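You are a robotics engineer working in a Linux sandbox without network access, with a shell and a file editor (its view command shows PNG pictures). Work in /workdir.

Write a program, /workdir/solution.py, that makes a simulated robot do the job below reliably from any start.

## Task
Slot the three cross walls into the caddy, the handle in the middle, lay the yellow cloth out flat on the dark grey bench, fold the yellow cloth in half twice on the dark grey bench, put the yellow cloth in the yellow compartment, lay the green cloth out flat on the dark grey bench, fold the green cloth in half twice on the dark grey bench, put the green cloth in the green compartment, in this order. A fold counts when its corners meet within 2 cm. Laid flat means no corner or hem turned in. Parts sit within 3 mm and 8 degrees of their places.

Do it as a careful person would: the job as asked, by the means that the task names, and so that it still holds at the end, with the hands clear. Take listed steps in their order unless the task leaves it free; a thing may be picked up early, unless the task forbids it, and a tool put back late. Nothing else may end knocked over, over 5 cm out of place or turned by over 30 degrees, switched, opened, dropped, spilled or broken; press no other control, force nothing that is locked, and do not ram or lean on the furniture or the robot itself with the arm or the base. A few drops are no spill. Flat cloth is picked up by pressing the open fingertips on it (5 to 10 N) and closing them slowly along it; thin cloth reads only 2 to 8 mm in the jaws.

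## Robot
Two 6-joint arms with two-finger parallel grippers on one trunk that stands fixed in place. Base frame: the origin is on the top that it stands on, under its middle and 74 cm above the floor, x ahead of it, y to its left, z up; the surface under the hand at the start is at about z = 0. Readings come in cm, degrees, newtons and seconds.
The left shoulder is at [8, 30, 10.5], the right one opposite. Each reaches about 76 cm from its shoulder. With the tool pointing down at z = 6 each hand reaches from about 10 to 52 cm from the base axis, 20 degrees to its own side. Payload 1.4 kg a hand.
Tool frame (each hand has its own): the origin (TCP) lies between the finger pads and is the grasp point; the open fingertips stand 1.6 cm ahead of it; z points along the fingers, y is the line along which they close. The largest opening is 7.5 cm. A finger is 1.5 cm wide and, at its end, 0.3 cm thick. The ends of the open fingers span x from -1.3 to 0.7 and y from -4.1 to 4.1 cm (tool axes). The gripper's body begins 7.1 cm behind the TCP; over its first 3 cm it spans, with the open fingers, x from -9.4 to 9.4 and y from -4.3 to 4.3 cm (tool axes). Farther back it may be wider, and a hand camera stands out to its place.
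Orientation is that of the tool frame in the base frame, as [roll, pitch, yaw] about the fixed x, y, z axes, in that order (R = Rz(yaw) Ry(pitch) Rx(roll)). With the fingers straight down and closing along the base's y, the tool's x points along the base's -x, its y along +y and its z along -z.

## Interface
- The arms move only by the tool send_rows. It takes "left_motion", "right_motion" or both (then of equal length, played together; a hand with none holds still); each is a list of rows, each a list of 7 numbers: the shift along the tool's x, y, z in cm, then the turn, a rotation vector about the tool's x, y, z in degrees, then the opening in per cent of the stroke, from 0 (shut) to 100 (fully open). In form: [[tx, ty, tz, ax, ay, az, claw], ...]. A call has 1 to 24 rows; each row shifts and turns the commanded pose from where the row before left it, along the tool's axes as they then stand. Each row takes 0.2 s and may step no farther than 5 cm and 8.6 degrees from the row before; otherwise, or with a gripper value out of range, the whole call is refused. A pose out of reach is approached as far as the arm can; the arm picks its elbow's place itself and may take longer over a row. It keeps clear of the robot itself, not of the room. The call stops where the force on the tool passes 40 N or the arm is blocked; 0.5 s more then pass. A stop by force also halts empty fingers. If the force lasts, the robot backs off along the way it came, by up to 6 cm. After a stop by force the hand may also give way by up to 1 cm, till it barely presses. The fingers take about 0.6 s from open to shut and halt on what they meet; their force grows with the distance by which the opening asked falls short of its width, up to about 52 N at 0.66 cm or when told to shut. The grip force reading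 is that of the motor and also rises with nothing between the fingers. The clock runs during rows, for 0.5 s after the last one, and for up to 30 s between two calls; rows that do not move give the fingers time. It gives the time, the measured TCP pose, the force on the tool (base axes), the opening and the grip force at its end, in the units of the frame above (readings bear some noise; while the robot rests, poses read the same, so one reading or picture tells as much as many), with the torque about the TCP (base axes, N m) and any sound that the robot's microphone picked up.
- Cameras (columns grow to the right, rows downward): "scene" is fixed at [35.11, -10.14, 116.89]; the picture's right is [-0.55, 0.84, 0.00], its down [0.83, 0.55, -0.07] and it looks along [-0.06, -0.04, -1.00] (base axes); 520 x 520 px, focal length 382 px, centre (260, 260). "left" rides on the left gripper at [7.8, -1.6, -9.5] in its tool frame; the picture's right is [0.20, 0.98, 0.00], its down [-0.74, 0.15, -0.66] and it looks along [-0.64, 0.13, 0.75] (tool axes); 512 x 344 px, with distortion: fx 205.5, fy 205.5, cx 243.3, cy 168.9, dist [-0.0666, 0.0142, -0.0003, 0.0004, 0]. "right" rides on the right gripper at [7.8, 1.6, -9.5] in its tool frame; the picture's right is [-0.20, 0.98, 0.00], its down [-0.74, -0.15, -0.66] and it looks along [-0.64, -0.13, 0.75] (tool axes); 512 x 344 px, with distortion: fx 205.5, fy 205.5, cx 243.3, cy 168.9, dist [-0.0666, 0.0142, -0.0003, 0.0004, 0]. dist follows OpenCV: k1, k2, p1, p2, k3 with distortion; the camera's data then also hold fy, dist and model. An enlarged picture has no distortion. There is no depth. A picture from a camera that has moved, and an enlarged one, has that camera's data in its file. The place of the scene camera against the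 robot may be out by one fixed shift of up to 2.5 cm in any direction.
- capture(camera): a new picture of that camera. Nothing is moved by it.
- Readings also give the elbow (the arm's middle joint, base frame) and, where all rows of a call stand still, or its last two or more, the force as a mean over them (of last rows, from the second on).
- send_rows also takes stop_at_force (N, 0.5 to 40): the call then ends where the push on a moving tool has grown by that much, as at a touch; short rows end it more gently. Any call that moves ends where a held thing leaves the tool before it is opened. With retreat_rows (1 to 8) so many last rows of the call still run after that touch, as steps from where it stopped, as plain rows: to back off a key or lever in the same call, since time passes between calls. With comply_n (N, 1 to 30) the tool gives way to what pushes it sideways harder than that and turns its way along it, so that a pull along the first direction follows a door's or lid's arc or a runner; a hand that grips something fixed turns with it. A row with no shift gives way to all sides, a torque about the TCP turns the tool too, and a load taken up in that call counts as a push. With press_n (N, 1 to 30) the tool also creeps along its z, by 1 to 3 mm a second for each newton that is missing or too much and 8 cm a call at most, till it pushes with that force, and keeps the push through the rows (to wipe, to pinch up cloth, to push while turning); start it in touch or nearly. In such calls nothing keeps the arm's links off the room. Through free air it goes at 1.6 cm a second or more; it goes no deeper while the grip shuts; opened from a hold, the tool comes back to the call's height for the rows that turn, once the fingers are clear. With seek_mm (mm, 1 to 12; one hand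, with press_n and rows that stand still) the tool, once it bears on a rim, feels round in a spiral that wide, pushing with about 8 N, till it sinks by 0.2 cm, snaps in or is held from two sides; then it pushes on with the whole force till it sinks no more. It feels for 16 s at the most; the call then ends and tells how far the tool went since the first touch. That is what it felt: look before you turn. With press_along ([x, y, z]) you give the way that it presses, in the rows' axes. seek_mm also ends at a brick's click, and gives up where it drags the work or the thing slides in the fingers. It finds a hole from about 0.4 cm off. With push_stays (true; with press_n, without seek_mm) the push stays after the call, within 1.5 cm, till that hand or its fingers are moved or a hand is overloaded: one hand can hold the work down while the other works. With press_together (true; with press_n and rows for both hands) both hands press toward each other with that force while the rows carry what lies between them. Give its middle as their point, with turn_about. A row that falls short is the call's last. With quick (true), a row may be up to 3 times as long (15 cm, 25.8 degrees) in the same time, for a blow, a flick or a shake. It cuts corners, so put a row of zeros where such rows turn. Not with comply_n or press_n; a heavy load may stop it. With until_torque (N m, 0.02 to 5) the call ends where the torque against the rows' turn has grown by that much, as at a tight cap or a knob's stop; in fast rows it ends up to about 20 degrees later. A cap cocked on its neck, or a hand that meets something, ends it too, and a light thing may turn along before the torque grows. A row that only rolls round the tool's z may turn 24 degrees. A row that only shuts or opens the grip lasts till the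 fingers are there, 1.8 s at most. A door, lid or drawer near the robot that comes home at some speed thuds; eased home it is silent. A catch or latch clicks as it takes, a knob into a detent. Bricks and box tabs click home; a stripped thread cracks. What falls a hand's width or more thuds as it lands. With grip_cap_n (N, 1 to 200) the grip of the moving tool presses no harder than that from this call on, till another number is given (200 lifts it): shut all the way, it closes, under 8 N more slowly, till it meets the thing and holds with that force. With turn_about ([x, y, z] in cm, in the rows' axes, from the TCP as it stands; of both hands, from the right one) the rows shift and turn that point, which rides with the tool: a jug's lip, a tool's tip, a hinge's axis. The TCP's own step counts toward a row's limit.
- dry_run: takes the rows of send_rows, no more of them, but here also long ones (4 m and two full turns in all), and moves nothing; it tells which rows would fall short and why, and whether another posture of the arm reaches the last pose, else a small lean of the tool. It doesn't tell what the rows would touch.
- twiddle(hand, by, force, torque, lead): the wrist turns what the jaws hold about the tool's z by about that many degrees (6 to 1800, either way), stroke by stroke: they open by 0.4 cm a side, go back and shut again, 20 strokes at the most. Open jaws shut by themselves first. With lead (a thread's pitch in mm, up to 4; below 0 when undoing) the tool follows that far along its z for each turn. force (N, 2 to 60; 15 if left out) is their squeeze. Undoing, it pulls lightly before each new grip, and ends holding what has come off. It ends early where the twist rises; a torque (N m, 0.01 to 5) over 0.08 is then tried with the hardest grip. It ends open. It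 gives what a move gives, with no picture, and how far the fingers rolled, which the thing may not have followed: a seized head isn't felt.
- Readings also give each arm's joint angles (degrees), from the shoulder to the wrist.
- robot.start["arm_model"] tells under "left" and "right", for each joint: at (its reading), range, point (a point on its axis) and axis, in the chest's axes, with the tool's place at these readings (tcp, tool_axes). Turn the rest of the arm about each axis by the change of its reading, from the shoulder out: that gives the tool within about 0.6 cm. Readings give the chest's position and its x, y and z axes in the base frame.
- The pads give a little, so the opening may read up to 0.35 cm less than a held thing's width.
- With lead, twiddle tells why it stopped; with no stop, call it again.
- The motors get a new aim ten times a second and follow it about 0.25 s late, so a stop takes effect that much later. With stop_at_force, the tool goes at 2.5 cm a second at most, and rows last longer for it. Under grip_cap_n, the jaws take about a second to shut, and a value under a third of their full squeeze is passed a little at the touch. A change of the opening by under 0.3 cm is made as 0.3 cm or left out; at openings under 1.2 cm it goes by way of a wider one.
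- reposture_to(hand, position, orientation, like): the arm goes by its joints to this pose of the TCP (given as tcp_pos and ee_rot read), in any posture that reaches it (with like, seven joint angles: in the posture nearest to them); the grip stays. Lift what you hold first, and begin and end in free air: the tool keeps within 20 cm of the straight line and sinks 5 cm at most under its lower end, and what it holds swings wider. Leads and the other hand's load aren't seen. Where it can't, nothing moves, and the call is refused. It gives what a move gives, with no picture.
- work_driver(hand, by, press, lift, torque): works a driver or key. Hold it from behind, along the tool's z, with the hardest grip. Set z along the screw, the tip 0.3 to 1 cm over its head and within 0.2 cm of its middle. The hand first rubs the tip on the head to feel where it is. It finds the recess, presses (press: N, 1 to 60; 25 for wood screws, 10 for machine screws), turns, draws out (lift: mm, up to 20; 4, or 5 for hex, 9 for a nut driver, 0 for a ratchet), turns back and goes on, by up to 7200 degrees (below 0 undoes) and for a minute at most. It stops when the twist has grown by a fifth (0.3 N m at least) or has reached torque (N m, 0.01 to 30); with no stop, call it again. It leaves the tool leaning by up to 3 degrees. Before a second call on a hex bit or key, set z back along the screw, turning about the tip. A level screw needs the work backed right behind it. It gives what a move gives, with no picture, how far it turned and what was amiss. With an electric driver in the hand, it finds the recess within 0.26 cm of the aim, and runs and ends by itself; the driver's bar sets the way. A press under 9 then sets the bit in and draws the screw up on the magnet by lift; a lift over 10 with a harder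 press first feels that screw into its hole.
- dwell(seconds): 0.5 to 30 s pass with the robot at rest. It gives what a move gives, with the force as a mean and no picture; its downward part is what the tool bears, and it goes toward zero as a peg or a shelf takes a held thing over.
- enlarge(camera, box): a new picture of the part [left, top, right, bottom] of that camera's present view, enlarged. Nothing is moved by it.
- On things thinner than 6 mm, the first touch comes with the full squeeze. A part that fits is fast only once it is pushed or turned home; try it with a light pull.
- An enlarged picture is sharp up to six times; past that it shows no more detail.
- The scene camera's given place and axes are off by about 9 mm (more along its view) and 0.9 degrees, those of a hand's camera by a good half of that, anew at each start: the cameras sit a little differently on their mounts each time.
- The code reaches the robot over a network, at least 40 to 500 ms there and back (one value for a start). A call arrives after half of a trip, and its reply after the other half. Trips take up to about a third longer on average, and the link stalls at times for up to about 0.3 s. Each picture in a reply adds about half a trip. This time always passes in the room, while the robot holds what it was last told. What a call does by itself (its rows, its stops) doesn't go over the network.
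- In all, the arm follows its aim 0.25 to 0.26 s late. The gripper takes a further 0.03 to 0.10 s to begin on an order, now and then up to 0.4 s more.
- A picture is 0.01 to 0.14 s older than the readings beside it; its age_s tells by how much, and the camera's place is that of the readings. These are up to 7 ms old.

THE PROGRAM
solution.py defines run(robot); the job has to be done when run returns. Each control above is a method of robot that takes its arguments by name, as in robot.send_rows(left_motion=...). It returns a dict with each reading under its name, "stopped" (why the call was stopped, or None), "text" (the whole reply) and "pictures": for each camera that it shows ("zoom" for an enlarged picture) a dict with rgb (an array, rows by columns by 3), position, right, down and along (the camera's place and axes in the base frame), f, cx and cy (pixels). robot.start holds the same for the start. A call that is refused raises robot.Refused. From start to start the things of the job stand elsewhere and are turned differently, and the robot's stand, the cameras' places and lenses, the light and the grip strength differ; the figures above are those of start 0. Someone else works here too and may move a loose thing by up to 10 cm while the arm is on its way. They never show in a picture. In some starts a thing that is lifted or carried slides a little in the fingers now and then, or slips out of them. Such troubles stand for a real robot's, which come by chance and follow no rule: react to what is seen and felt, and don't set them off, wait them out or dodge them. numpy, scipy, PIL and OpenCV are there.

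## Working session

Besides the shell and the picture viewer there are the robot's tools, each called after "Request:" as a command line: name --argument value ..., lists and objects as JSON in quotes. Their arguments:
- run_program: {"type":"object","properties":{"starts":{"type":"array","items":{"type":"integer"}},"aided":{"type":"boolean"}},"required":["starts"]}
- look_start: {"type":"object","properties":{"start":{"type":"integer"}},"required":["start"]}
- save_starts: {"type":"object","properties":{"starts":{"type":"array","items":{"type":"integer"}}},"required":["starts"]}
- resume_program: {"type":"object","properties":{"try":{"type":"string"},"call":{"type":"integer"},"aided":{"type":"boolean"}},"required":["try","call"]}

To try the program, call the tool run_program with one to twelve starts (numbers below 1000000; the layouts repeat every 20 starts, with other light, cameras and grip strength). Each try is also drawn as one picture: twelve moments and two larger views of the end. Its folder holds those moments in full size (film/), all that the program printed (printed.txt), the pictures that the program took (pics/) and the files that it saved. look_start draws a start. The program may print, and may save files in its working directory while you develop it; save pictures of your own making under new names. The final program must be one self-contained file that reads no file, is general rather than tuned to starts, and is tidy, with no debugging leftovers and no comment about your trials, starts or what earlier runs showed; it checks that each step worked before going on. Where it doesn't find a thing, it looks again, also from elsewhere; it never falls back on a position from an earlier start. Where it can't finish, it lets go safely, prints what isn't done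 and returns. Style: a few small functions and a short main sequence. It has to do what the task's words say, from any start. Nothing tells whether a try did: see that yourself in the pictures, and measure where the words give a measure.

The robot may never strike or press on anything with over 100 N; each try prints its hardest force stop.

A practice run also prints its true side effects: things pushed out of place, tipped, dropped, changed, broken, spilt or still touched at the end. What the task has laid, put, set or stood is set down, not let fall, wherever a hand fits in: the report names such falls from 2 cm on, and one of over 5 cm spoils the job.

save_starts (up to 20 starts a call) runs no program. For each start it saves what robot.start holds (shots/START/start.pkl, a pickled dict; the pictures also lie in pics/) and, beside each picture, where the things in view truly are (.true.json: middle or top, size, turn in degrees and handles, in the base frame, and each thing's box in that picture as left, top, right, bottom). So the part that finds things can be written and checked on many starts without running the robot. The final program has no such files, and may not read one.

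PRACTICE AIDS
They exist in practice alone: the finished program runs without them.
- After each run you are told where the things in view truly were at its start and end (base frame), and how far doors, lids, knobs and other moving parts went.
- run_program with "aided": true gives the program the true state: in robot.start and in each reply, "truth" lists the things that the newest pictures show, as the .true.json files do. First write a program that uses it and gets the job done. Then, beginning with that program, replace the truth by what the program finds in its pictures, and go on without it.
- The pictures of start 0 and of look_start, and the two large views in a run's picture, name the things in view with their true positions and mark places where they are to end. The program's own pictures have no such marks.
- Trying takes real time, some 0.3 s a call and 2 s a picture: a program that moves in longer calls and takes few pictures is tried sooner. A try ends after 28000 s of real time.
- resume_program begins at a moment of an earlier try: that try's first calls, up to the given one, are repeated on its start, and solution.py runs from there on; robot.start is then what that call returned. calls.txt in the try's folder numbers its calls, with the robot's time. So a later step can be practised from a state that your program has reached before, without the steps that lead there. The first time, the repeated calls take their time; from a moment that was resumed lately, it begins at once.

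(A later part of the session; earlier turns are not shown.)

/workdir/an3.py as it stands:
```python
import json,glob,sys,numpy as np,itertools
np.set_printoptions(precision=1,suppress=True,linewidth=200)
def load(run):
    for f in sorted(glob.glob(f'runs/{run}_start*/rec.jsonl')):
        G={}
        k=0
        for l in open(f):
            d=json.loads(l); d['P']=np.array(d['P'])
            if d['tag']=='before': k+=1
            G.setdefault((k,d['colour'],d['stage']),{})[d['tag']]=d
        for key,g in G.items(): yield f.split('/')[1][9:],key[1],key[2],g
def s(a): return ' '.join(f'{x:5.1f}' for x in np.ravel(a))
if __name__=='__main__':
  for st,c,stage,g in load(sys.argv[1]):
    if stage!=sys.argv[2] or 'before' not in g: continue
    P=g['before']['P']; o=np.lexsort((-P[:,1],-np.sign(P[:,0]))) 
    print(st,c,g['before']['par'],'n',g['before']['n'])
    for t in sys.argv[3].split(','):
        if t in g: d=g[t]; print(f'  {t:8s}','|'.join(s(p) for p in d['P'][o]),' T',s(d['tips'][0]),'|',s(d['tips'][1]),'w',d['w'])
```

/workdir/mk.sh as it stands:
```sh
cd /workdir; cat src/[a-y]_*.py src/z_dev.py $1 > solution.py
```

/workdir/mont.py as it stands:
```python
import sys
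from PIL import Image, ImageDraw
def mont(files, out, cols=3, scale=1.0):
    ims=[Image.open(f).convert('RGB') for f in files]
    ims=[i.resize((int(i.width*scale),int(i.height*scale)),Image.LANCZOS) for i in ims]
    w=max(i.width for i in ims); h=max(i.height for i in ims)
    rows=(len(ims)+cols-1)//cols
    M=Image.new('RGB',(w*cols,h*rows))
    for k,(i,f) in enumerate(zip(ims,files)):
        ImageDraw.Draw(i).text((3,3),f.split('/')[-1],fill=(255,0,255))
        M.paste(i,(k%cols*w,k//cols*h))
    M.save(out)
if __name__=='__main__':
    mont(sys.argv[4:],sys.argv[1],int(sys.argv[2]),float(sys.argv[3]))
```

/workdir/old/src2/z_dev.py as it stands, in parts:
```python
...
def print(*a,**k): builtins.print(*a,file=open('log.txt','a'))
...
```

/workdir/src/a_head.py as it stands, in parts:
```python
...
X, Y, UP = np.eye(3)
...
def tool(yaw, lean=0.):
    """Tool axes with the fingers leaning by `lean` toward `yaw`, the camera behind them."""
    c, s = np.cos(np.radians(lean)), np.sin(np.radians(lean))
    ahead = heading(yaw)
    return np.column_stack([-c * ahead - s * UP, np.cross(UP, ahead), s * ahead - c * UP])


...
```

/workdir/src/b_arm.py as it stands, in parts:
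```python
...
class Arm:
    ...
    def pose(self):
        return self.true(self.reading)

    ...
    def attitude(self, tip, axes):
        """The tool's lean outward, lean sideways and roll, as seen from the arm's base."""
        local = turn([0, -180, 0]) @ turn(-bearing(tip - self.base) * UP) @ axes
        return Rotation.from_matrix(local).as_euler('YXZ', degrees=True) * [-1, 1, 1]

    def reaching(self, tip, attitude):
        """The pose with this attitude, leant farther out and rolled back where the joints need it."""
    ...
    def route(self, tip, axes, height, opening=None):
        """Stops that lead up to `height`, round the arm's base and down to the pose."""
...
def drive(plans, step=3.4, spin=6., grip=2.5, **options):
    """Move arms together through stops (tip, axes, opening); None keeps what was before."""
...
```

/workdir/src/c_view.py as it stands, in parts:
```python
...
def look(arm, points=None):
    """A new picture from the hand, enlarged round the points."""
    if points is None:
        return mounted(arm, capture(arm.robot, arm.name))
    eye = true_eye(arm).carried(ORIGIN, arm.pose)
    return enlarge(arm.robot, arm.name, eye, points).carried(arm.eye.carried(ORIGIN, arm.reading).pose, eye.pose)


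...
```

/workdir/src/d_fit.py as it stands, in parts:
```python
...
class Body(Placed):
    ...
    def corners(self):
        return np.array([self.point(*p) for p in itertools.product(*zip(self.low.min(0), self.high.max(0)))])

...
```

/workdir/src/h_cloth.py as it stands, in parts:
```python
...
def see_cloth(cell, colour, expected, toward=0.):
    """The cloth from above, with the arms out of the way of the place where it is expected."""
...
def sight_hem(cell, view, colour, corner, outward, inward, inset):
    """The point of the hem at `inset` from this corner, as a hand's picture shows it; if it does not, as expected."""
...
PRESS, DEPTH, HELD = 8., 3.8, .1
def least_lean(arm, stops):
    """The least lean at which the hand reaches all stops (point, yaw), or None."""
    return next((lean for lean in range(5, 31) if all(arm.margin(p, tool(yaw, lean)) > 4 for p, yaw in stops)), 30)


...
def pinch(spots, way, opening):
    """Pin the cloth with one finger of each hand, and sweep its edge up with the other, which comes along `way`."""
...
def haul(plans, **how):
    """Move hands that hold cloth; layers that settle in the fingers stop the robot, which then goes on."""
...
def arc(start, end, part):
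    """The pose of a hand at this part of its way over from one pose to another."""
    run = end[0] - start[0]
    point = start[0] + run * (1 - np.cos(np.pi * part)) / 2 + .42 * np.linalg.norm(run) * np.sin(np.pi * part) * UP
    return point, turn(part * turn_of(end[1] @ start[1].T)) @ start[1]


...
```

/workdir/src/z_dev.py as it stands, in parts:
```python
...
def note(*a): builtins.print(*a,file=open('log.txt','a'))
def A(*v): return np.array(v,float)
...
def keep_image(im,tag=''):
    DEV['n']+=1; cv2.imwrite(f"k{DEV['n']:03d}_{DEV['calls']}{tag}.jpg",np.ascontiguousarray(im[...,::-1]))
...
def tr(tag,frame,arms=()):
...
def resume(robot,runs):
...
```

Request:
resume_program --try "051_start5" --call 136 --aided true

```text
start 5: the program ran to its end; ended at 275 s after 41 calls; force stops 0; side effects: none; picture: runs/052_start5/film.png
truly, at the start (base frame, cm): end wall middle [32.7, -21.4, 2.3], turned -143.0 degrees; handle wall middle [30.7, -18.9, 3.6], turned -143.0 degrees; end wall middle [28.8, -16.3, 2.3], turned -143.0 degrees; yellow cloth middle [34.2, -58.8, 0.0], its own corners [[49.8, -72.3, 0.1], [47.8, -44.3, 0.1], [19.5, -45.8, 0.1], [21.5, -73.8, 0.1]], 100% lying open; dark grey bench top [13.5, -29.0, 0.0], turned 90.0 degrees; yellow compartment top [35.4, 5.5, 0.5], turned 90.0 degrees; green cloth middle [7.6, -63.2, 0.1], its own corners [[24.2, -75.3, 0.1], [19.9, -47.5, 0.2], [-8.2, -51.5, 0.1], [-3.8, -79.3, 0.1]], 100% lying open; green compartment top [16.6, 5.5, 0.5], turned 90.0 degrees; wall rest middle [30.7, -18.9, 0.8], turned 127.0 degrees; cloth caddy middle [26.0, 5.5, 2.0], turned 90.0 degrees
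truly, at the end (base frame, cm): end wall middle [44.8, 5.6, 2.3], turned -90.0 degrees; handle wall middle [26.0, 5.5, 3.6], turned -90.0 degrees; end wall middle [7.3, 5.6, 2.3], turned -90.0 degrees; yellow cloth middle [27.4, -23.5, 0.6], its own corners [[23.5, -37.8, 0.1], [21.8, -10.8, 0.1], [22.7, -9.9, 0.1], [24.3, -36.5, 0.1]], 45% lying open; dark grey bench top [13.5, -29.0, 0.0], turned 90.0 degrees; yellow compartment top [35.4, 5.6, 0.5], turned 90.0 degrees; green cloth middle [7.6, -63.2, 0.0], its own corners [[24.2, -75.3, 0.1], [19.9, -47.5, 0.1], [-8.2, -51.5, 0.1], [-3.8, -79.3, 0.1]], 100% lying open; green compartment top [16.6, 5.5, 0.5], turned 90.0 degrees; cloth caddy middle [26.0, 5.6, 2.0], turned 90.0 degrees; wall rest middle [-9.4, -38.6, 0.8], turned -45.0 degrees; wipes carton middle [-13.0, 24.0, 5.5], turned 86.0 degrees
```

Request:
resume_program --try "051_start4" --call 121 --aided true

```text
start 4: the program ran to its end; ended at 341 s after 101 calls; force stops 0; side effects: none; picture: runs/053_start4/film.png
truly, at the start (base frame, cm): end wall middle [25.0, -26.5, 2.3], turned -143.0 degrees; handle wall middle [23.1, -24.0, 3.6], turned -143.0 degrees; end wall middle [21.2, -21.4, 2.3], turned -143.0 degrees; yellow cloth middle [36.0, -59.9, 0.1], its own corners [[51.4, -73.6, 0.1], [49.8, -45.5, 0.1], [21.4, -46.7, 0.1], [23.1, -74.8, 0.3]], 100% lying open; yellow compartment top [35.4, 5.5, 0.5], turned 90.0 degrees; green cloth middle [8.8, -65.7, 0.1], its own corners [[23.9, -79.7, 0.1], [22.9, -51.7, 0.2], [-5.5, -52.2, 0.1], [-4.4, -80.3, 0.1]], 100% lying open; green compartment top [16.6, 5.5, 0.5], turned 90.0 degrees; wall rest middle [23.1, -24.0, 0.8], turned 127.0 degrees; cloth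 caddy middle [26.0, 5.5, 2.0], turned 90.0 degrees
truly, at the end (base frame, cm): end wall middle [44.8, 5.9, 2.3], turned -90.0 degrees; handle wall middle [26.0, 5.6, 3.6], turned -89.0 degrees; end wall middle [7.2, 5.5, 2.3], turned -89.0 degrees; yellow cloth middle [34.6, -25.6, 0.2], its own corners [[45.1, -38.0, 0.1], [46.7, -10.6, 0.1], [18.6, -14.4, 0.1], [24.8, -41.9, 0.3]], 97% lying open; dark grey bench top [13.5, -29.0, 0.0], turned 90.0 degrees; yellow compartment top [35.4, 5.8, 0.5], turned 91.0 degrees; green cloth middle [8.8, -65.7, 0.0], its own corners [[23.9, -79.7, 0.1], [22.8, -51.6, 0.1], [-5.5, -52.2, 0.1], [-4.4, -80.3, 0.1]], 100% lying open; green compartment top [16.6, 5.6, 0.5], turned 91.0 degrees; cloth caddy middle [26.0, 5.7, 2.0], turned 91.0 degrees; wipes carton middle [-13.0, 24.0, 5.5], turned 86.0 degrees
```

Request:
resume_program --try "051_start5" --call 173 --aided true

```text
start 5: the program ran to its end; ended at 378 s after 86 calls; force stops 0; side effects: none; picture: runs/054_start5/film.png
truly, at the start (base frame, cm): end wall middle [32.7, -21.4, 2.3], turned -143.0 degrees; handle wall middle [30.7, -18.9, 3.6], turned -143.0 degrees; end wall middle [28.8, -16.3, 2.3], turned -143.0 degrees; yellow cloth middle [34.2, -58.8, 0.0], its own corners [[49.8, -72.3, 0.1], [47.8, -44.3, 0.1], [19.5, -45.8, 0.1], [21.5, -73.8, 0.1]], 100% lying open; dark grey bench top [13.5, -29.0, 0.0], turned 90.0 degrees; yellow compartment top [35.4, 5.5, 0.5], turned 90.0 degrees; green cloth middle [7.6, -63.2, 0.1], its own corners [[24.2, -75.3, 0.1], [19.9, -47.5, 0.2], [-8.2, -51.5, 0.1], [-3.8, -79.3, 0.1]], 100% lying open; green compartment top [16.6, 5.5, 0.5], turned 90.0 degrees; wall rest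 middle [30.7, -18.9, 0.8], turned 127.0 degrees; cloth caddy middle [26.0, 5.5, 2.0], turned 90.0 degrees
truly, at the end (base frame, cm): end wall middle [44.8, 5.6, 2.3], turned -90.0 degrees; handle wall middle [26.0, 5.5, 3.6], turned -90.0 degrees; end wall middle [7.3, 5.6, 2.3], turned -90.0 degrees; yellow cloth middle [24.5, -22.9, 0.2], its own corners [[19.2, -37.7, 0.8], [17.3, -10.4, 1.7], [16.3, -10.1, 0.1], [20.2, -37.7, 0.1]], 54% lying open; dark grey bench top [13.5, -29.0, 0.0], turned 90.0 degrees; yellow compartment top [35.4, 5.6, 0.5], turned 90.0 degrees; green cloth middle [7.6, -63.2, 0.0], its own corners [[24.2, -75.3, 0.1], [19.9, -47.5, 0.1], [-8.2, -51.5, 0.1], [-3.8, -79.3, 0.1]], 100% lying open; green compartment top [16.6, 5.5, 0.5], turned 90.0 degrees; cloth caddy middle [26.0, 5.6, 2.0], turned 90.0 degrees; wall rest middle [-9.4, -38.6, 0.8], turned -45.0 degrees; wipes carton middle [-13.0, 24.0, 5.5], turned 86.0 degrees
```

```bash
cd /workdir; for d in 052_start5 053_start4 054_start5; do echo $d; grep " P \[\|VAR\|Trou\|STOP" runs/$d/log.txt | sed 's/  */ /g; s/\[ /[/g; s/d \[[^]]*\] //' | cut -c1-150; done; cd runs/052_start5; ls k*; python3 ../../mont.py ../../v/m.png 4 .75 k*hu?.jpg k*ha?.jpg k*do?.jpg k*op?.jpg k*li?.jpg k*c.jpg
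```

```text
052_start5
 before w [4.46 4.49] P [14.7 -14.6 0.1] [14.4 13.5 0.1] [-14.1 13.6 0.1] [-13.5 -14.5 0.3]
 pressed w [4.45 4.49] P [14.7 -14.6 0.1] [14.4 13.5 0.1] [-14.1 13.6 0.1] [-13.5 -14.5 0.3]
 pinched w [0.18 0.22] P [13.7 -14.6 0.1] [13.3 13.5 0.1] [-12.2 13. 0.1] [-10.7 -13.9 0.1]
 hung w [0.18 0.22] P [-10.5 -16.1 2.9] [-9. 11.1 2.4] [-12.2 12. 25.1] [-11.4 -13.6 27.1]
 half w [0.18 0.22] P [-8.7 -14.7 0.1] [-6.8 12.4 0.1] [3.9 12.9 10. ] [4.7 -14.2 10.7]
 over w [0.18 0.22] P [-8.7 -14.7 0.1] [-6.8 12.4 0.1] [-3. 13.1 5.3] [-2.1 -13.9 6. ]
 down w [0.18 0.22] P [-8.2 -14.7 0.1] [-7.4 12.4 0.1] [-6.1 13.2 0.2] [-5.9 -13.7 0.8]
 opened w [4.55 4.49] P [-7.8 -14.7 0.1] [-7.8 12.3 0.1] [-6.9 13. 0.2] [-6.9 -13.5 0.2]
 lifted w [4.55 4.49] P [-7.8 -14.7 0.1] [-7.8 12.4 0.1] [-6.9 13.2 0.1] [-6.9 -13.4 0.1]
 done w [4.55 4.49] P [-7.8 -14.7 0.1] [-7.8 12.4 0.1] [-6.9 13.2 0.1] [-6.9 -13.4 0.1]
053_start4
VAR 0.1 0.7 0
 before w [0. 4.52] P [14. -15.1 0.1] [14.1 13. 0.1] [-14.2 13.5 0.1] [-14.1 -14.6 0.3]
 pressed w [0. 4.52] P [14. -15.1 0.1] [14.1 13. 0.1] [-14.2 13.5 0.1] [-14.1 -14.6 0.3]
 opened w [0. 4.45] P [12.8 -14.3 1.9] [15.1 11.9 0.1] [-13.3 12.6 0.1] [-13.1 -15.5 0.3]
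 lifted w [0. 4.45] P [12.8 -14.3 1.9] [15.1 11.9 0.1] [-13.3 12.6 0.1] [-13.1 -15.5 0.3]
VAR 3 0.7 0
 before w [0. 4.45] P [12.8 -14.3 1.9] [15.1 11.9 0.1] [-13.3 12.6 0.1] [-13.1 -15.5 0.3]
 pressed w [0. 4.45] P [12.9 -14.4 1.8] [15.1 11.9 0.1] [-13.3 12.6 0.1] [-13.1 -15.5 0.3]
 opened w [0. 4.45] P [14.4 -15.1 1.4] [15.8 10.9 0.1] [-12.5 12.2 0.1] [-12.5 -15.9 0.3]
 lifted w [0. 4.45] P [14.4 -15.1 1.4] [15.8 10.9 0.1] [-12.5 12.2 0.1] [-12.5 -15.9 0.3]
VAR 1 2.5 0
 before w [0. 4.45] P [14.4 -15.1 1.4] [15.8 10.9 0.1] [-12.5 12.2 0.1] [-12.5 -15.9 0.3]
 pressed w [0. 4.45] P [14.8 -15.4 0.1] [15.8 10.9 0.1] [-12.5 12.2 0.1] [-12.5 -15.9 0.3]
 opened w [0. 4.52] P [14.9 -15.6 0.5] [16.1 11.1 0.1] [-12.3 11.8 0.1] [-11.6 -16.3 0.3]
 lifted w [0. 4.52] P [14.9 -15.6 0.5] [16.1 11.1 0.1] [-12.3 11.8 0.1] [-11.6 -16.3 0.3]
VAR 1 0.7 20
 before w [0. 4.52] P [14.9 -15.6 0.5] [16.1 11.1 0.1] [-12.3 11.8 0.1] [-11.6 -16.3 0.3]
 pressed w [0. 4.52] P [14.9 -15.6 0.5] [16.1 11.1 0.1] [-12.3 11.8 0.1] [-11.6 -16.3 0.3]
 opened w [0. 4.49] P [14.4 -16.1 2.9] [16.3 10.6 0.1] [-11.9 10.6 0.1] [-9.2 -17.3 0.3]
 lifted w [0. 4.49] P [18.7 -13.8 0.1] [16.3 10.6 0.1] [-11.9 10.6 0.1] [-9.2 -17.3 0.3]
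VAR 1 0.7 -20
 before w [0. 4.49] P [18.7 -13.8 0.1] [16.3 10.6 0.1] [-11.9 10.6 0.1] [-9.2 -17.3 0.3]
 pressed w [0. 4.49] P [18.8 -14. 0.1] [16.3 10.6 0.1] [-11.9 10.6 0.1] [-9.2 -17.3 0.3]
 opened w [0. 4.52] P [13.2 -16.1 0.1] [16.7 11.2 0.1] [-11.6 9.3 0.1] [-7.4 -18.5 0.3]
 lifted w [0. 4.52] P [13.2 -16.1 0.1] [16.7 11.2 0.1] [-11.6 9.3 0.1] [-7.4 -18.5 0.3]
054_start5
VAR 0 [1.5 0.06 0. ]
 before w [1.48 0. ] P [-6.4 -13.8 1.8] [-5.5 13. 1.8] [-6.8 13.4 0.1] [-6.3 -14.2 0.1]
 after w [1.48 0. ] P [-5.2 -14.2 1.7] [-5.8 12.9 1.7] [-6.9 13.3 0.1] [-4.6 -14.6 0.1]
VAR 2 [1.5 0.06 0. ]
 before w [1.48 0. ] P [-5.2 -14.2 1.7] [-5.8 12.9 1.7] [-6.9 13.3 0.1] [-4.6 -14.6 0.1]
 after w [1.48 0. ] P [-3.7 -14.3 1.7] [-6. 12.7 1.7] [-7.1 13. 0.1] [-3.1 -14.8 0.1]
VAR 5 [-1.5 -0.06 -0. ]
 before w [1.48 0. ] P [-3.7 -14.3 1.7] [-6. 12.7 1.7] [-7.1 13. 0.1] [-3.1 -14.8 0.1]
 after w [1.48 0. ] P [-6.2 -13.8 0.8] [-5.7 13. 1.8] [-7. 13.2 0.1] [-4.8 -14.4 0.1]
VAR 0 [0.06 -1.5 -0. ]
 before w [1.48 0. ] P [-6.2 -13.8 0.8] [-5.7 13. 1.8] [-7. 13.2 0.1] [-4.8 -14.4 0.1]
 after w [1.48 0. ] P [-5.9 -15.4 0.8] [-6.2 11.8 1.7] [-7.3 12.2 0.1] [-4.6 -15.8 0.1]
VAR 3 [-0.06 1.5 0. ]
 before w [1.48 0. ] P [-5.9 -15.4 0.8] [-6.2 11.8 1.7] [-7.3 12.2 0.1] [-4.6 -15.8 0.1]
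 after w [1.48 0. ] P [-6.1 -14.2 0.8] [-5.9 12.5 1.8] [-7.2 12.8 0.1] [-4.7 -14.6 0.1]
 ironed w [1.48 3.5 ] P [-5.5 -14.8 0.8] [-6. 12.5 1.8] [-7.2 12.8 0.1] [-4.4 -14.9 0.1]
 ironed w [1.48 3.5 ] P [-5.5 -14.8 0.8] [-6.1 12.5 1.8] [-7.2 12.8 0.1] [-4.4 -14.9 0.1]
 ironed w [1.48 3.5 ] P [-5.4 -14.9 0.8] [-6.1 12.5 1.7] [-7.2 12.8 0.1] [-4.4 -14.9 0.1]
 ironed w [1.48 3.5 ] P [-5.4 -14.9 0.8] [-6.2 12.5 1.7] [-7.2 12.8 0.1] [-4.4 -14.9 0.1]
k001_3s.jpg
k002_4s.jpg
k003_14prl.jpg
k004_15prr.jpg
k005_19pil.jpg
k006_20pir.jpg
k007_22hul.jpg
k008_23hur.jpg
k009_24h.jpg
k010_26hal.jpg
k011_27har.jpg
k012_29s.jpg
k013_30s.jpg
k014_32dol.jpg
k015_33dor.jpg
k016_35opl.jpg
k017_36opr.jpg
k018_38lil.jpg
k019_39lir.jpg
k020_41c.jpg
```

View /workdir/v/m.png

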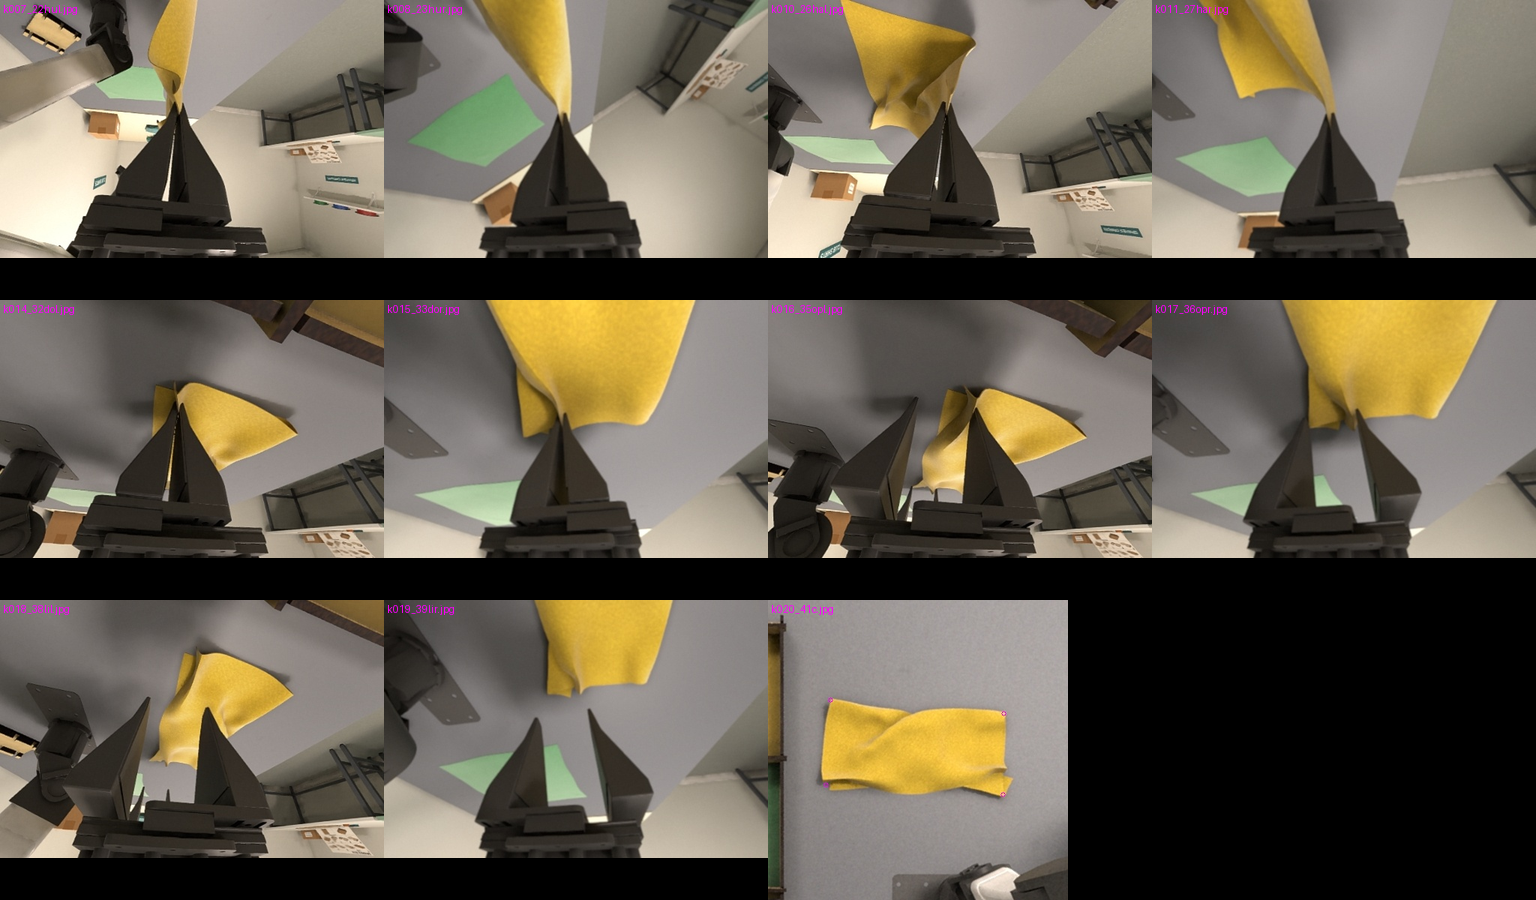

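```bash
cd /workdir/runs/053_start4; python3 ../../mont.py ../../v/m.png 4 .75 k*opr.jpg k*lir.jpg k*prr.jpg
```

```text
(no output)
```

View /workdir/v/m.png

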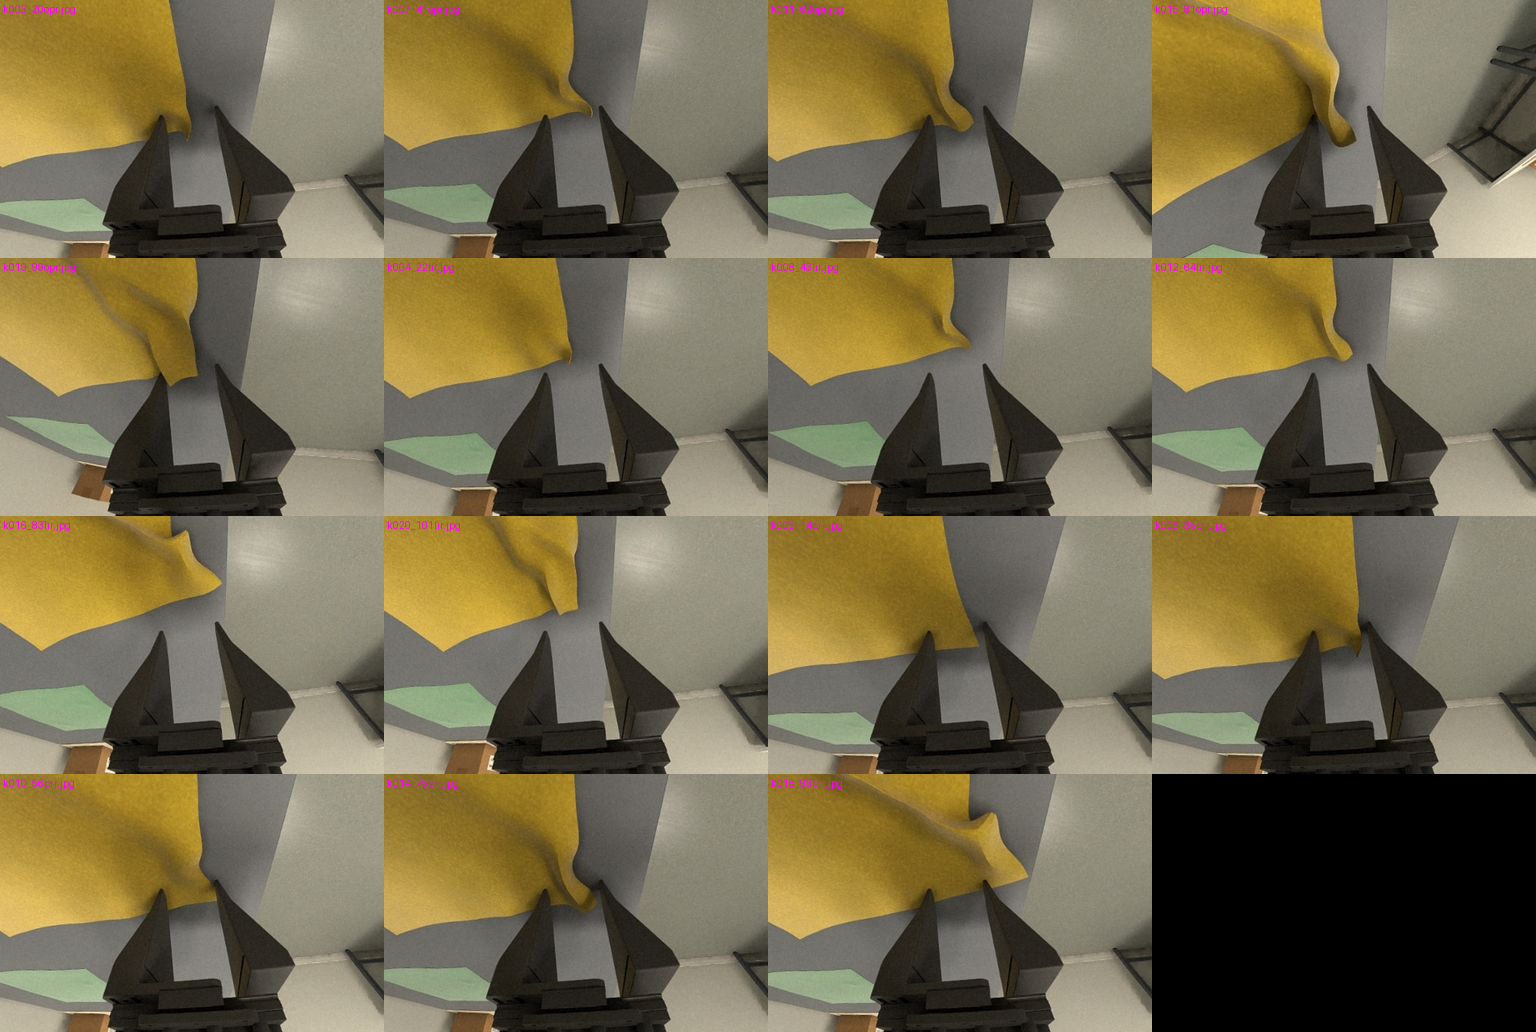

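```bash
cd /workdir && cat > e23.py <<'E'
def zoom(arm,tag):
    p=arm.pose[0]; keep_image(look(arm,np.array([p+A(x,y,z) for x in (-6,6) for y in (-3,3) for z in (-1,3)])).rgb,tag+arm.name[0])
def f1(cell,colour,patch):
    arms,way,opening=cell.arms,-patch.axes[:,0],DEPTH+1.1
    inward={a:-a.side*patch.axes[:,1] for a in arms}; near=dict(zip(arms,patch.corners[[1,2]])); far=dict(zip(arms,patch.corners[[0,3]]))
    lean = least_lean(cell.left, [(patch.corners[0] + patch.axes @ [-1.5, -1.3, 2], patch.angle - 90)])+2
    axes={a:tool(patch.angle-90,l) for a,l in zip(arms,(lean,5))}; last={a:tool(patch.angle-90,l) for a,l in zip(arms,(10,5))}
    def hem(arm,corner,o): return sight_hem(cell,look(arm),colour,corner,o,inward[arm],2.5)
    drive({a:a.route(*a.reaching(far[a]-2.5*inward[a]+8*UP,a.attitude(far[a],axes[a])),10,opening) for a in arms})
    drive({a:[a.reaching(far[a]+1.2*inward[a]+5.5*UP,a.attitude(far[a],axes[a]))] for a in arms})
    starts={a:hem(a,far[a],-way) for a in arms}
    F=DEV['F']=(patch.origin,patch.angle); tr('before',F)
    held=pinch({a:(starts[a]+(DEPTH+.4-opening/2)*way+.15*UP,axes[a]) for a in arms},way,opening)
    def see(tag):
        for a in arms: zoom(a,tag)
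        tr(tag,F); note('      tips',*[(a.pose[0]-patch.origin)@patch.axes for a in arms])
    see('pinched')
    ends={a:(near[a]+2.5*inward[a]-5*way+.8*UP,last[a]) for a in arms}
    haul({a:[arc(held[a],ends[a],p) for p in (.14,.28,.4,.5,.6,.74)] for a in arms},step=1.2)
    E={a:hem(a,near[a]-way,way)-4.4*way for a in arms}
    haul({a:[arc(held[a],(E[a]+.8*UP,last[a]),p) for p in (.87,1)] for a in arms},step=1); see('down')
    drive({a:[(E[a]+1*UP,None,3)] for a in arms},grip=.8); see('opened')
    for x,z in ((1.5,1.1),(3,1.),(4.5,.7),(6,.5)):
        drive({a:[(E[a]+x*way+z*UP,)] for a in arms},step=.6); see(f'x{x:.0f}')
    drive({a:[(a.aim[0]+4*UP,)] for a in arms},step=1); see('lifted')
    p=see_cloth(cell,colour,patch.origin); tr('done',F); return p
def run(robot):
    cell,ex,run_,name=resume(robot,['051']); colour=DEV['colour']; DEV['stage']='once'
    try: f1(cell,colour,ex['p'])
    except Exception: note(traceback.format_exc())
E
bash mk.sh e23.py; python3 -c "import solution"
```

```text
(no output)
```

Request:
resume_program --try "051_start5" --call 136 --aided true

```text
start 5: the program ran to its end; ended at 275 s after 48 calls; force stops 0; side effects: none; picture: runs/055_start5/film.png
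truly, at the start (base frame, cm): end wall middle [32.7, -21.4, 2.3], turned -143.0 degrees; handle wall middle [30.7, -18.9, 3.6], turned -143.0 degrees; end wall middle [28.8, -16.3, 2.3], turned -143.0 degrees; yellow cloth middle [34.2, -58.8, 0.0], its own corners [[49.8, -72.3, 0.1], [47.8, -44.3, 0.1], [19.5, -45.8, 0.1], [21.5, -73.8, 0.1]], 100% lying open; dark grey bench top [13.5, -29.0, 0.0], turned 90.0 degrees; yellow compartment top [35.4, 5.5, 0.5], turned 90.0 degrees; green cloth middle [7.6, -63.2, 0.1], its own corners [[24.2, -75.3, 0.1], [19.9, -47.5, 0.2], [-8.2, -51.5, 0.1], [-3.8, -79.3, 0.1]], 100% lying open; green compartment top [16.6, 5.5, 0.5], turned 90.0 degrees; wall rest middle [30.7, -18.9, 0.8], turned 127.0 degrees; cloth caddy middle [26.0, 5.5, 2.0], turned 90.0 degrees
truly, at the end (base frame, cm): end wall middle [44.8, 5.6, 2.3], turned -90.0 degrees; handle wall middle [26.0, 5.5, 3.6], turned -90.0 degrees; end wall middle [7.3, 5.6, 2.3], turned -90.0 degrees; yellow cloth middle [23.2, -23.0, 0.2], its own corners [[18.4, -38.1, 0.9], [15.0, -10.9, 1.5], [14.6, -10.3, 0.1], [19.2, -37.8, 0.3]], 54% lying open; dark grey bench top [13.5, -29.0, 0.0], turned 90.0 degrees; yellow compartment top [35.4, 5.6, 0.5], turned 90.0 degrees; green cloth middle [7.6, -63.2, 0.0], its own corners [[24.2, -75.3, 0.1], [19.9, -47.5, 0.1], [-8.2, -51.5, 0.1], [-3.8, -79.3, 0.1]], 100% lying open; green compartment top [16.6, 5.5, 0.5], turned 90.0 degrees; cloth caddy middle [26.0, 5.6, 2.0], turned 90.0 degrees; wall rest middle [-9.4, -38.6, 0.8], turned -45.0 degrees; wipes carton middle [-13.0, 24.0, 5.5], turned 86.0 degrees
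```

```bash
cd /workdir; d=055_start5; grep " P \[\|tips\|Trou\|STOP" runs/$d/log.txt | sed 's/  */ /g; s/\[ /[/g; s/d \[[^]]*\] //' | cut -c1-150; cd runs/$d; python3 ../../mont.py ../../v/m.png 4 .75 k*pinchedl.jpg k*downl.jpg k*openedl.jpg k*x?l.jpg k*liftedl.jpg k*pinchedr.jpg k*downr.jpg k*openedr.jpg k*x?r.jpg k*liftedr.jpg
```

```text
 before w [4.86 4.86] P [14.7 -14.6 0.1] [14.4 13.5 0.1] [-14.1 13.6 0.1] [-13.5 -14.5 0.3]
 pressed w [4.86 4.85] P [14.7 -14.6 0.1] [14.4 13.4 0.1] [-14. 13.6 0.1] [-13.5 -14.5 0.3]
 pinched w [0.22 0.23] P [10.9 -14.5 0.1] [11.4 13. 0.2] [-12.9 13.7 0.1] [-12.5 -14.5 0.3]
 tips [10.82 10.8 0.57] [10.33 -12.25 0.17]
 down w [0.22 0.23] P [-8.1 -14.7 0.9] [-8.1 12.9 1. ] [-12.1 13.7 0.1] [-12.7 -13.3 0.2]
 tips [-8.65 10.63 1.11] [-8.64 -12.19 1.1 ]
 opened w [3.02 3.06] P [-7.3 -13.4 3.2] [-9. 12.8 3.1] [-12.1 13.7 0.1] [-12.6 -14. 0.3]
 tips [-8.62 10.85 1.07] [-8.66 -12.1 1.2 ]
 x2 w [3.02 3.06] P [-9.9 -13.5 3.9] [-11.6 13. 1.7] [-12.2 13.7 0.1] [-12.6 -14. 0.3]
 tips [-10.15 10.76 1.02] [-10.06 -12.04 1.19]
 x3 w [3.02 3.06] P [-12.9 -14.2 1.6] [-11.9 13. 1.6] [-12.3 13.7 0.1] [-12.6 -14. 0.3]
 tips [-11.69 10.7 0.86] [-11.57 -12.01 1.21]
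 x4 w [3.02 3.06] P [-13.1 -14.3 1.1] [-12.6 12.8 2. ] [-13.5 13.6 0.1] [-12.4 -14.2 0.3]
 tips [-12.89 10.74 0.86] [-13.2 -12.11 0.79]
 x6 w [3.03 3.06] P [-13. -14.6 0.5] [-13.8 12.5 2.1] [-14.9 13.3 0.1] [-12.1 -14.4 0.3]
 tips [-14.21 10.59 0.85] [-14.65 -12.01 0.63]
 lifted w [3.02 3.06] P [-12.9 -14.6 0.9] [-14.6 12.7 1.5] [-15. 13.3 0.1] [-12.1 -14.4 0.3]
 tips [-14.35 10.7 4.46] [-14.65 -12.16 4.63]
 done w [3.02 3.06] P [-12.9 -14.6 0.9] [-14.6 12.7 1.5] [-15. 13.3 0.1] [-12.1 -14.4 0.3]
```

View /workdir/v/m.png

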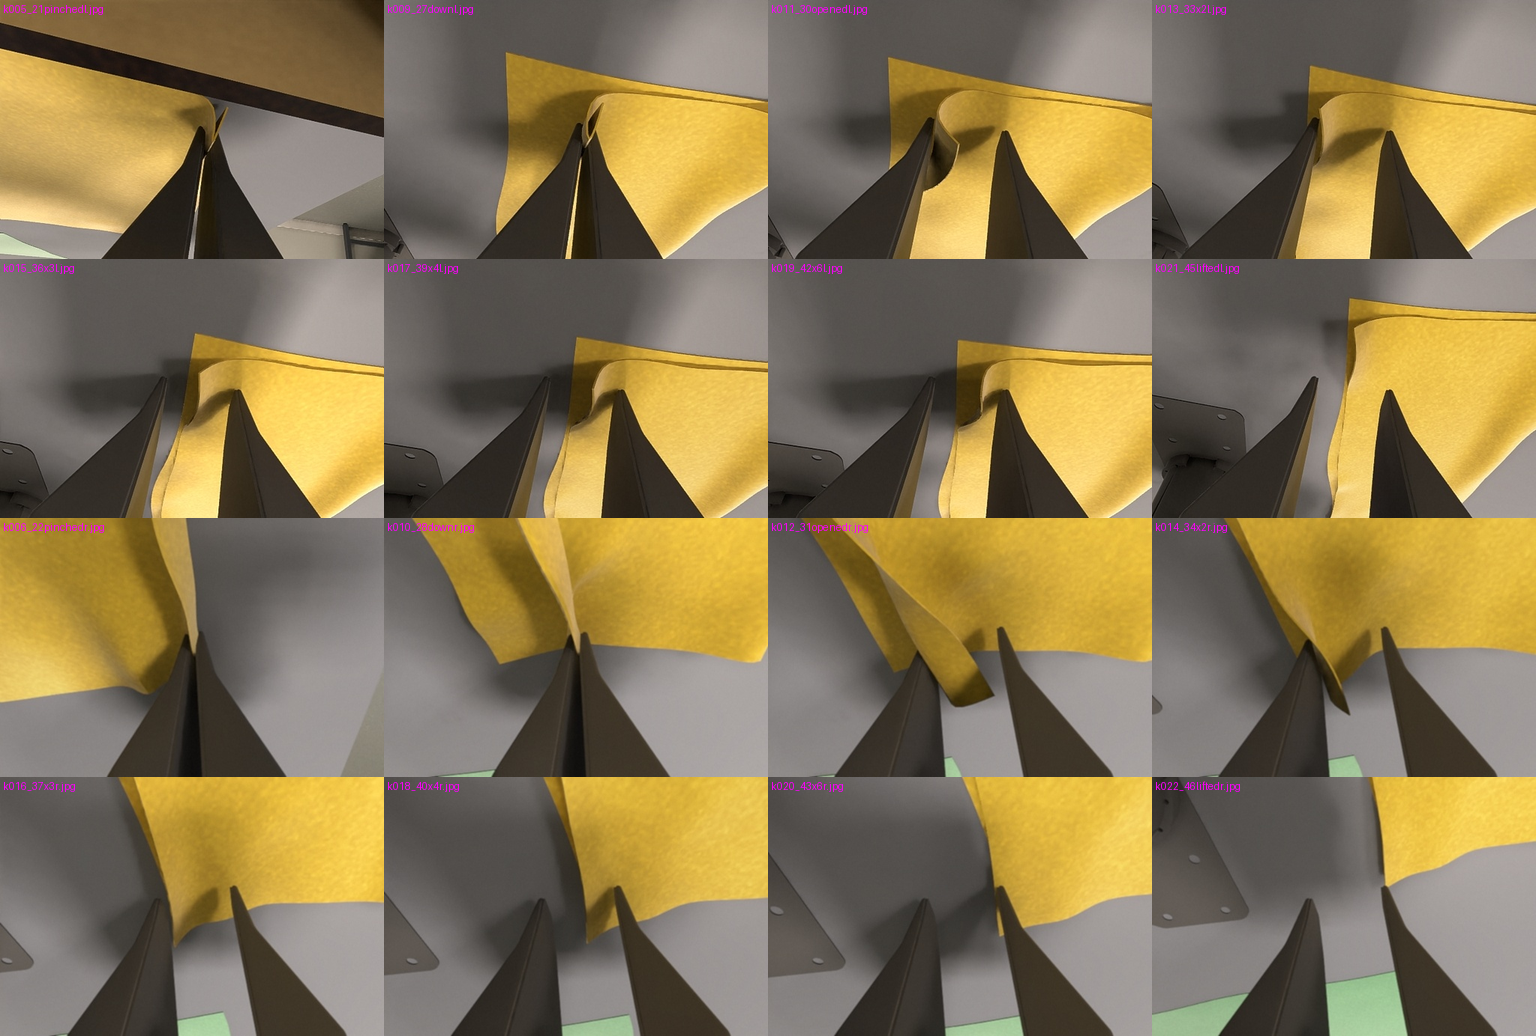

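```bash
cd /workdir && python3 - <<'E'
from an3 import *
for st,c,sg,g in load('051'):
    if sg!='once' or 'done' not in g: continue
    P=g['before']['P']; near=sorted(np.argsort(-P[:,0])[2:],key=lambda i:-P[i,1])
    print(st,c[0],g['before']['par']['low'],' || '.join(' |'.join(s(g[t]['P'][i,:2]-P[i,:2]) for t in ('pinched','over','down','done'))+'  tip-hem'+s(g['down']['tips'][k][:2]-g['down']['P'][i,:2]) for k,i in enumerate(near)))
E
grep "hem" runs/055_start5/log.txt; cd runs/055_start5; python3 ../../mont.py ../../v/m.png 4 .75 k*s.jpg
```

```text
0 y 1.8   1.4   0.2 |  1.4   0.3 |  1.5   0.3 | -2.1   0.0  tip-hem  4.0  -3.2 ||   1.2   0.3 |  1.1   0.3 |  1.2   0.3 | -1.7   0.5  tip-hem  3.2   2.7
0 g 0.8   1.5  -0.1 |  1.2   0.2 |  1.8   0.2 |  1.0   0.3  tip-hem  3.3  -2.0 ||   1.7  -0.1 |  1.1   0.1 |  0.6   1.0 |  0.9   0.5  tip-hem  3.9   1.0
3 y 1.8   5.3   3.2 |  5.0   3.2 |  5.0   3.2 |  4.6   3.3  tip-hem  0.6  -5.7 ||   0.4   3.6 |  0.5   3.6 |  0.5   3.6 | -0.3   3.8  tip-hem  4.7  -1.1
4 y 0.8   1.4  -0.1 |  1.9   0.5 |  2.7   0.4 |  2.3   0.4  tip-hem  3.5  -2.9 ||   1.4  -0.2 |  1.3   0.4 |  1.4   0.4 |  1.2   0.6  tip-hem  4.2   2.0
4 g 0.8   1.0  -0.2 |  1.4   0.3 |  1.1  -0.2 |  1.0   0.0  tip-hem  4.9  -2.0 ||   1.2  -0.2 |  1.1   0.2 |  0.7   0.6 |  0.8   0.3  tip-hem  4.5   1.3
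5 y 0.8   1.4   0.6 |  1.4   0.6 |  1.8   0.6 |  1.2   0.4  tip-hem  3.7  -2.8 ||   0.4   0.6 |  0.5   0.6 |  0.4   1.6 |  0.6   0.9  tip-hem  4.0   1.5
5 g 0.8   1.6   0.6 |  1.2   0.7 |  0.8   0.9 | -0.0   0.8  tip-hem  4.5  -3.0 ||   0.7   0.5 |  0.5   0.8 |  1.6   1.0 |  1.6   1.0  tip-hem  2.3   2.3
6 y 0.8   1.3   0.4 |  1.6   0.7 |  2.4   0.8 |  6.2   1.4  tip-hem  2.7  -3.6 ||   0.9   0.5 |  1.0   0.7 |  1.0   1.6 |  0.7   2.0  tip-hem  3.1   1.5
6 g 0.8   1.4   0.3 |  1.7   0.8 |  2.7   0.8 |  1.3   0.6  tip-hem  2.8  -2.2 ||   1.3   0.3 |  0.7   0.8 |  0.6   1.1 |  0.9   0.9  tip-hem  3.8   1.3
7 y 1.8   1.4   0.8 |  2.7   2.0 |  2.6   2.0 |  0.7   1.6  tip-hem  4.1  -2.8 ||   0.6   0.5 |  0.2   1.7 |  0.3   1.8 | -1.8   2.2  tip-hem  3.5   2.6
8 y 0.8   3.0   1.6 |  2.6   1.7 |  2.3   2.2 |  1.3   2.3  tip-hem  4.6  -3.6 ||   1.0   1.6 |  1.6   1.7 |  0.9   2.3 | -1.1   2.6  tip-hem  4.0   1.5
8 g 0.8   5.5   2.9 |  4.4   3.2 |  4.3   3.2 |  3.0   3.0  tip-hem  1.3  -5.8 ||   0.6   3.4 |  1.2   3.3 |  1.2   3.3 |  1.3   3.2  tip-hem  3.8  -0.3
9 y 0.8   1.1   0.3 |  1.6   0.8 |  2.2   0.8 |  2.2   0.8  tip-hem  3.7  -2.8 ||   0.8   0.3 |  1.0   0.7 |  1.0   0.8 |  0.9   0.8  tip-hem  3.4   2.7
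9 g 1.8   1.0   0.4 |  1.6   1.3 |  1.6   1.4 | -0.6   0.9  tip-hem  4.4  -3.0 ||   0.9   0.4 |  0.8   1.4 |  0.9   1.4 |  0.1   1.9  tip-hem  3.3   2.9
   hem [-0.12 -0.08] hidden False
   hem [-0.31 -0.39] hidden False
   hem [-0.15 -0.12] hidden False
   hem [-0.78 -0.33] hidden False
```

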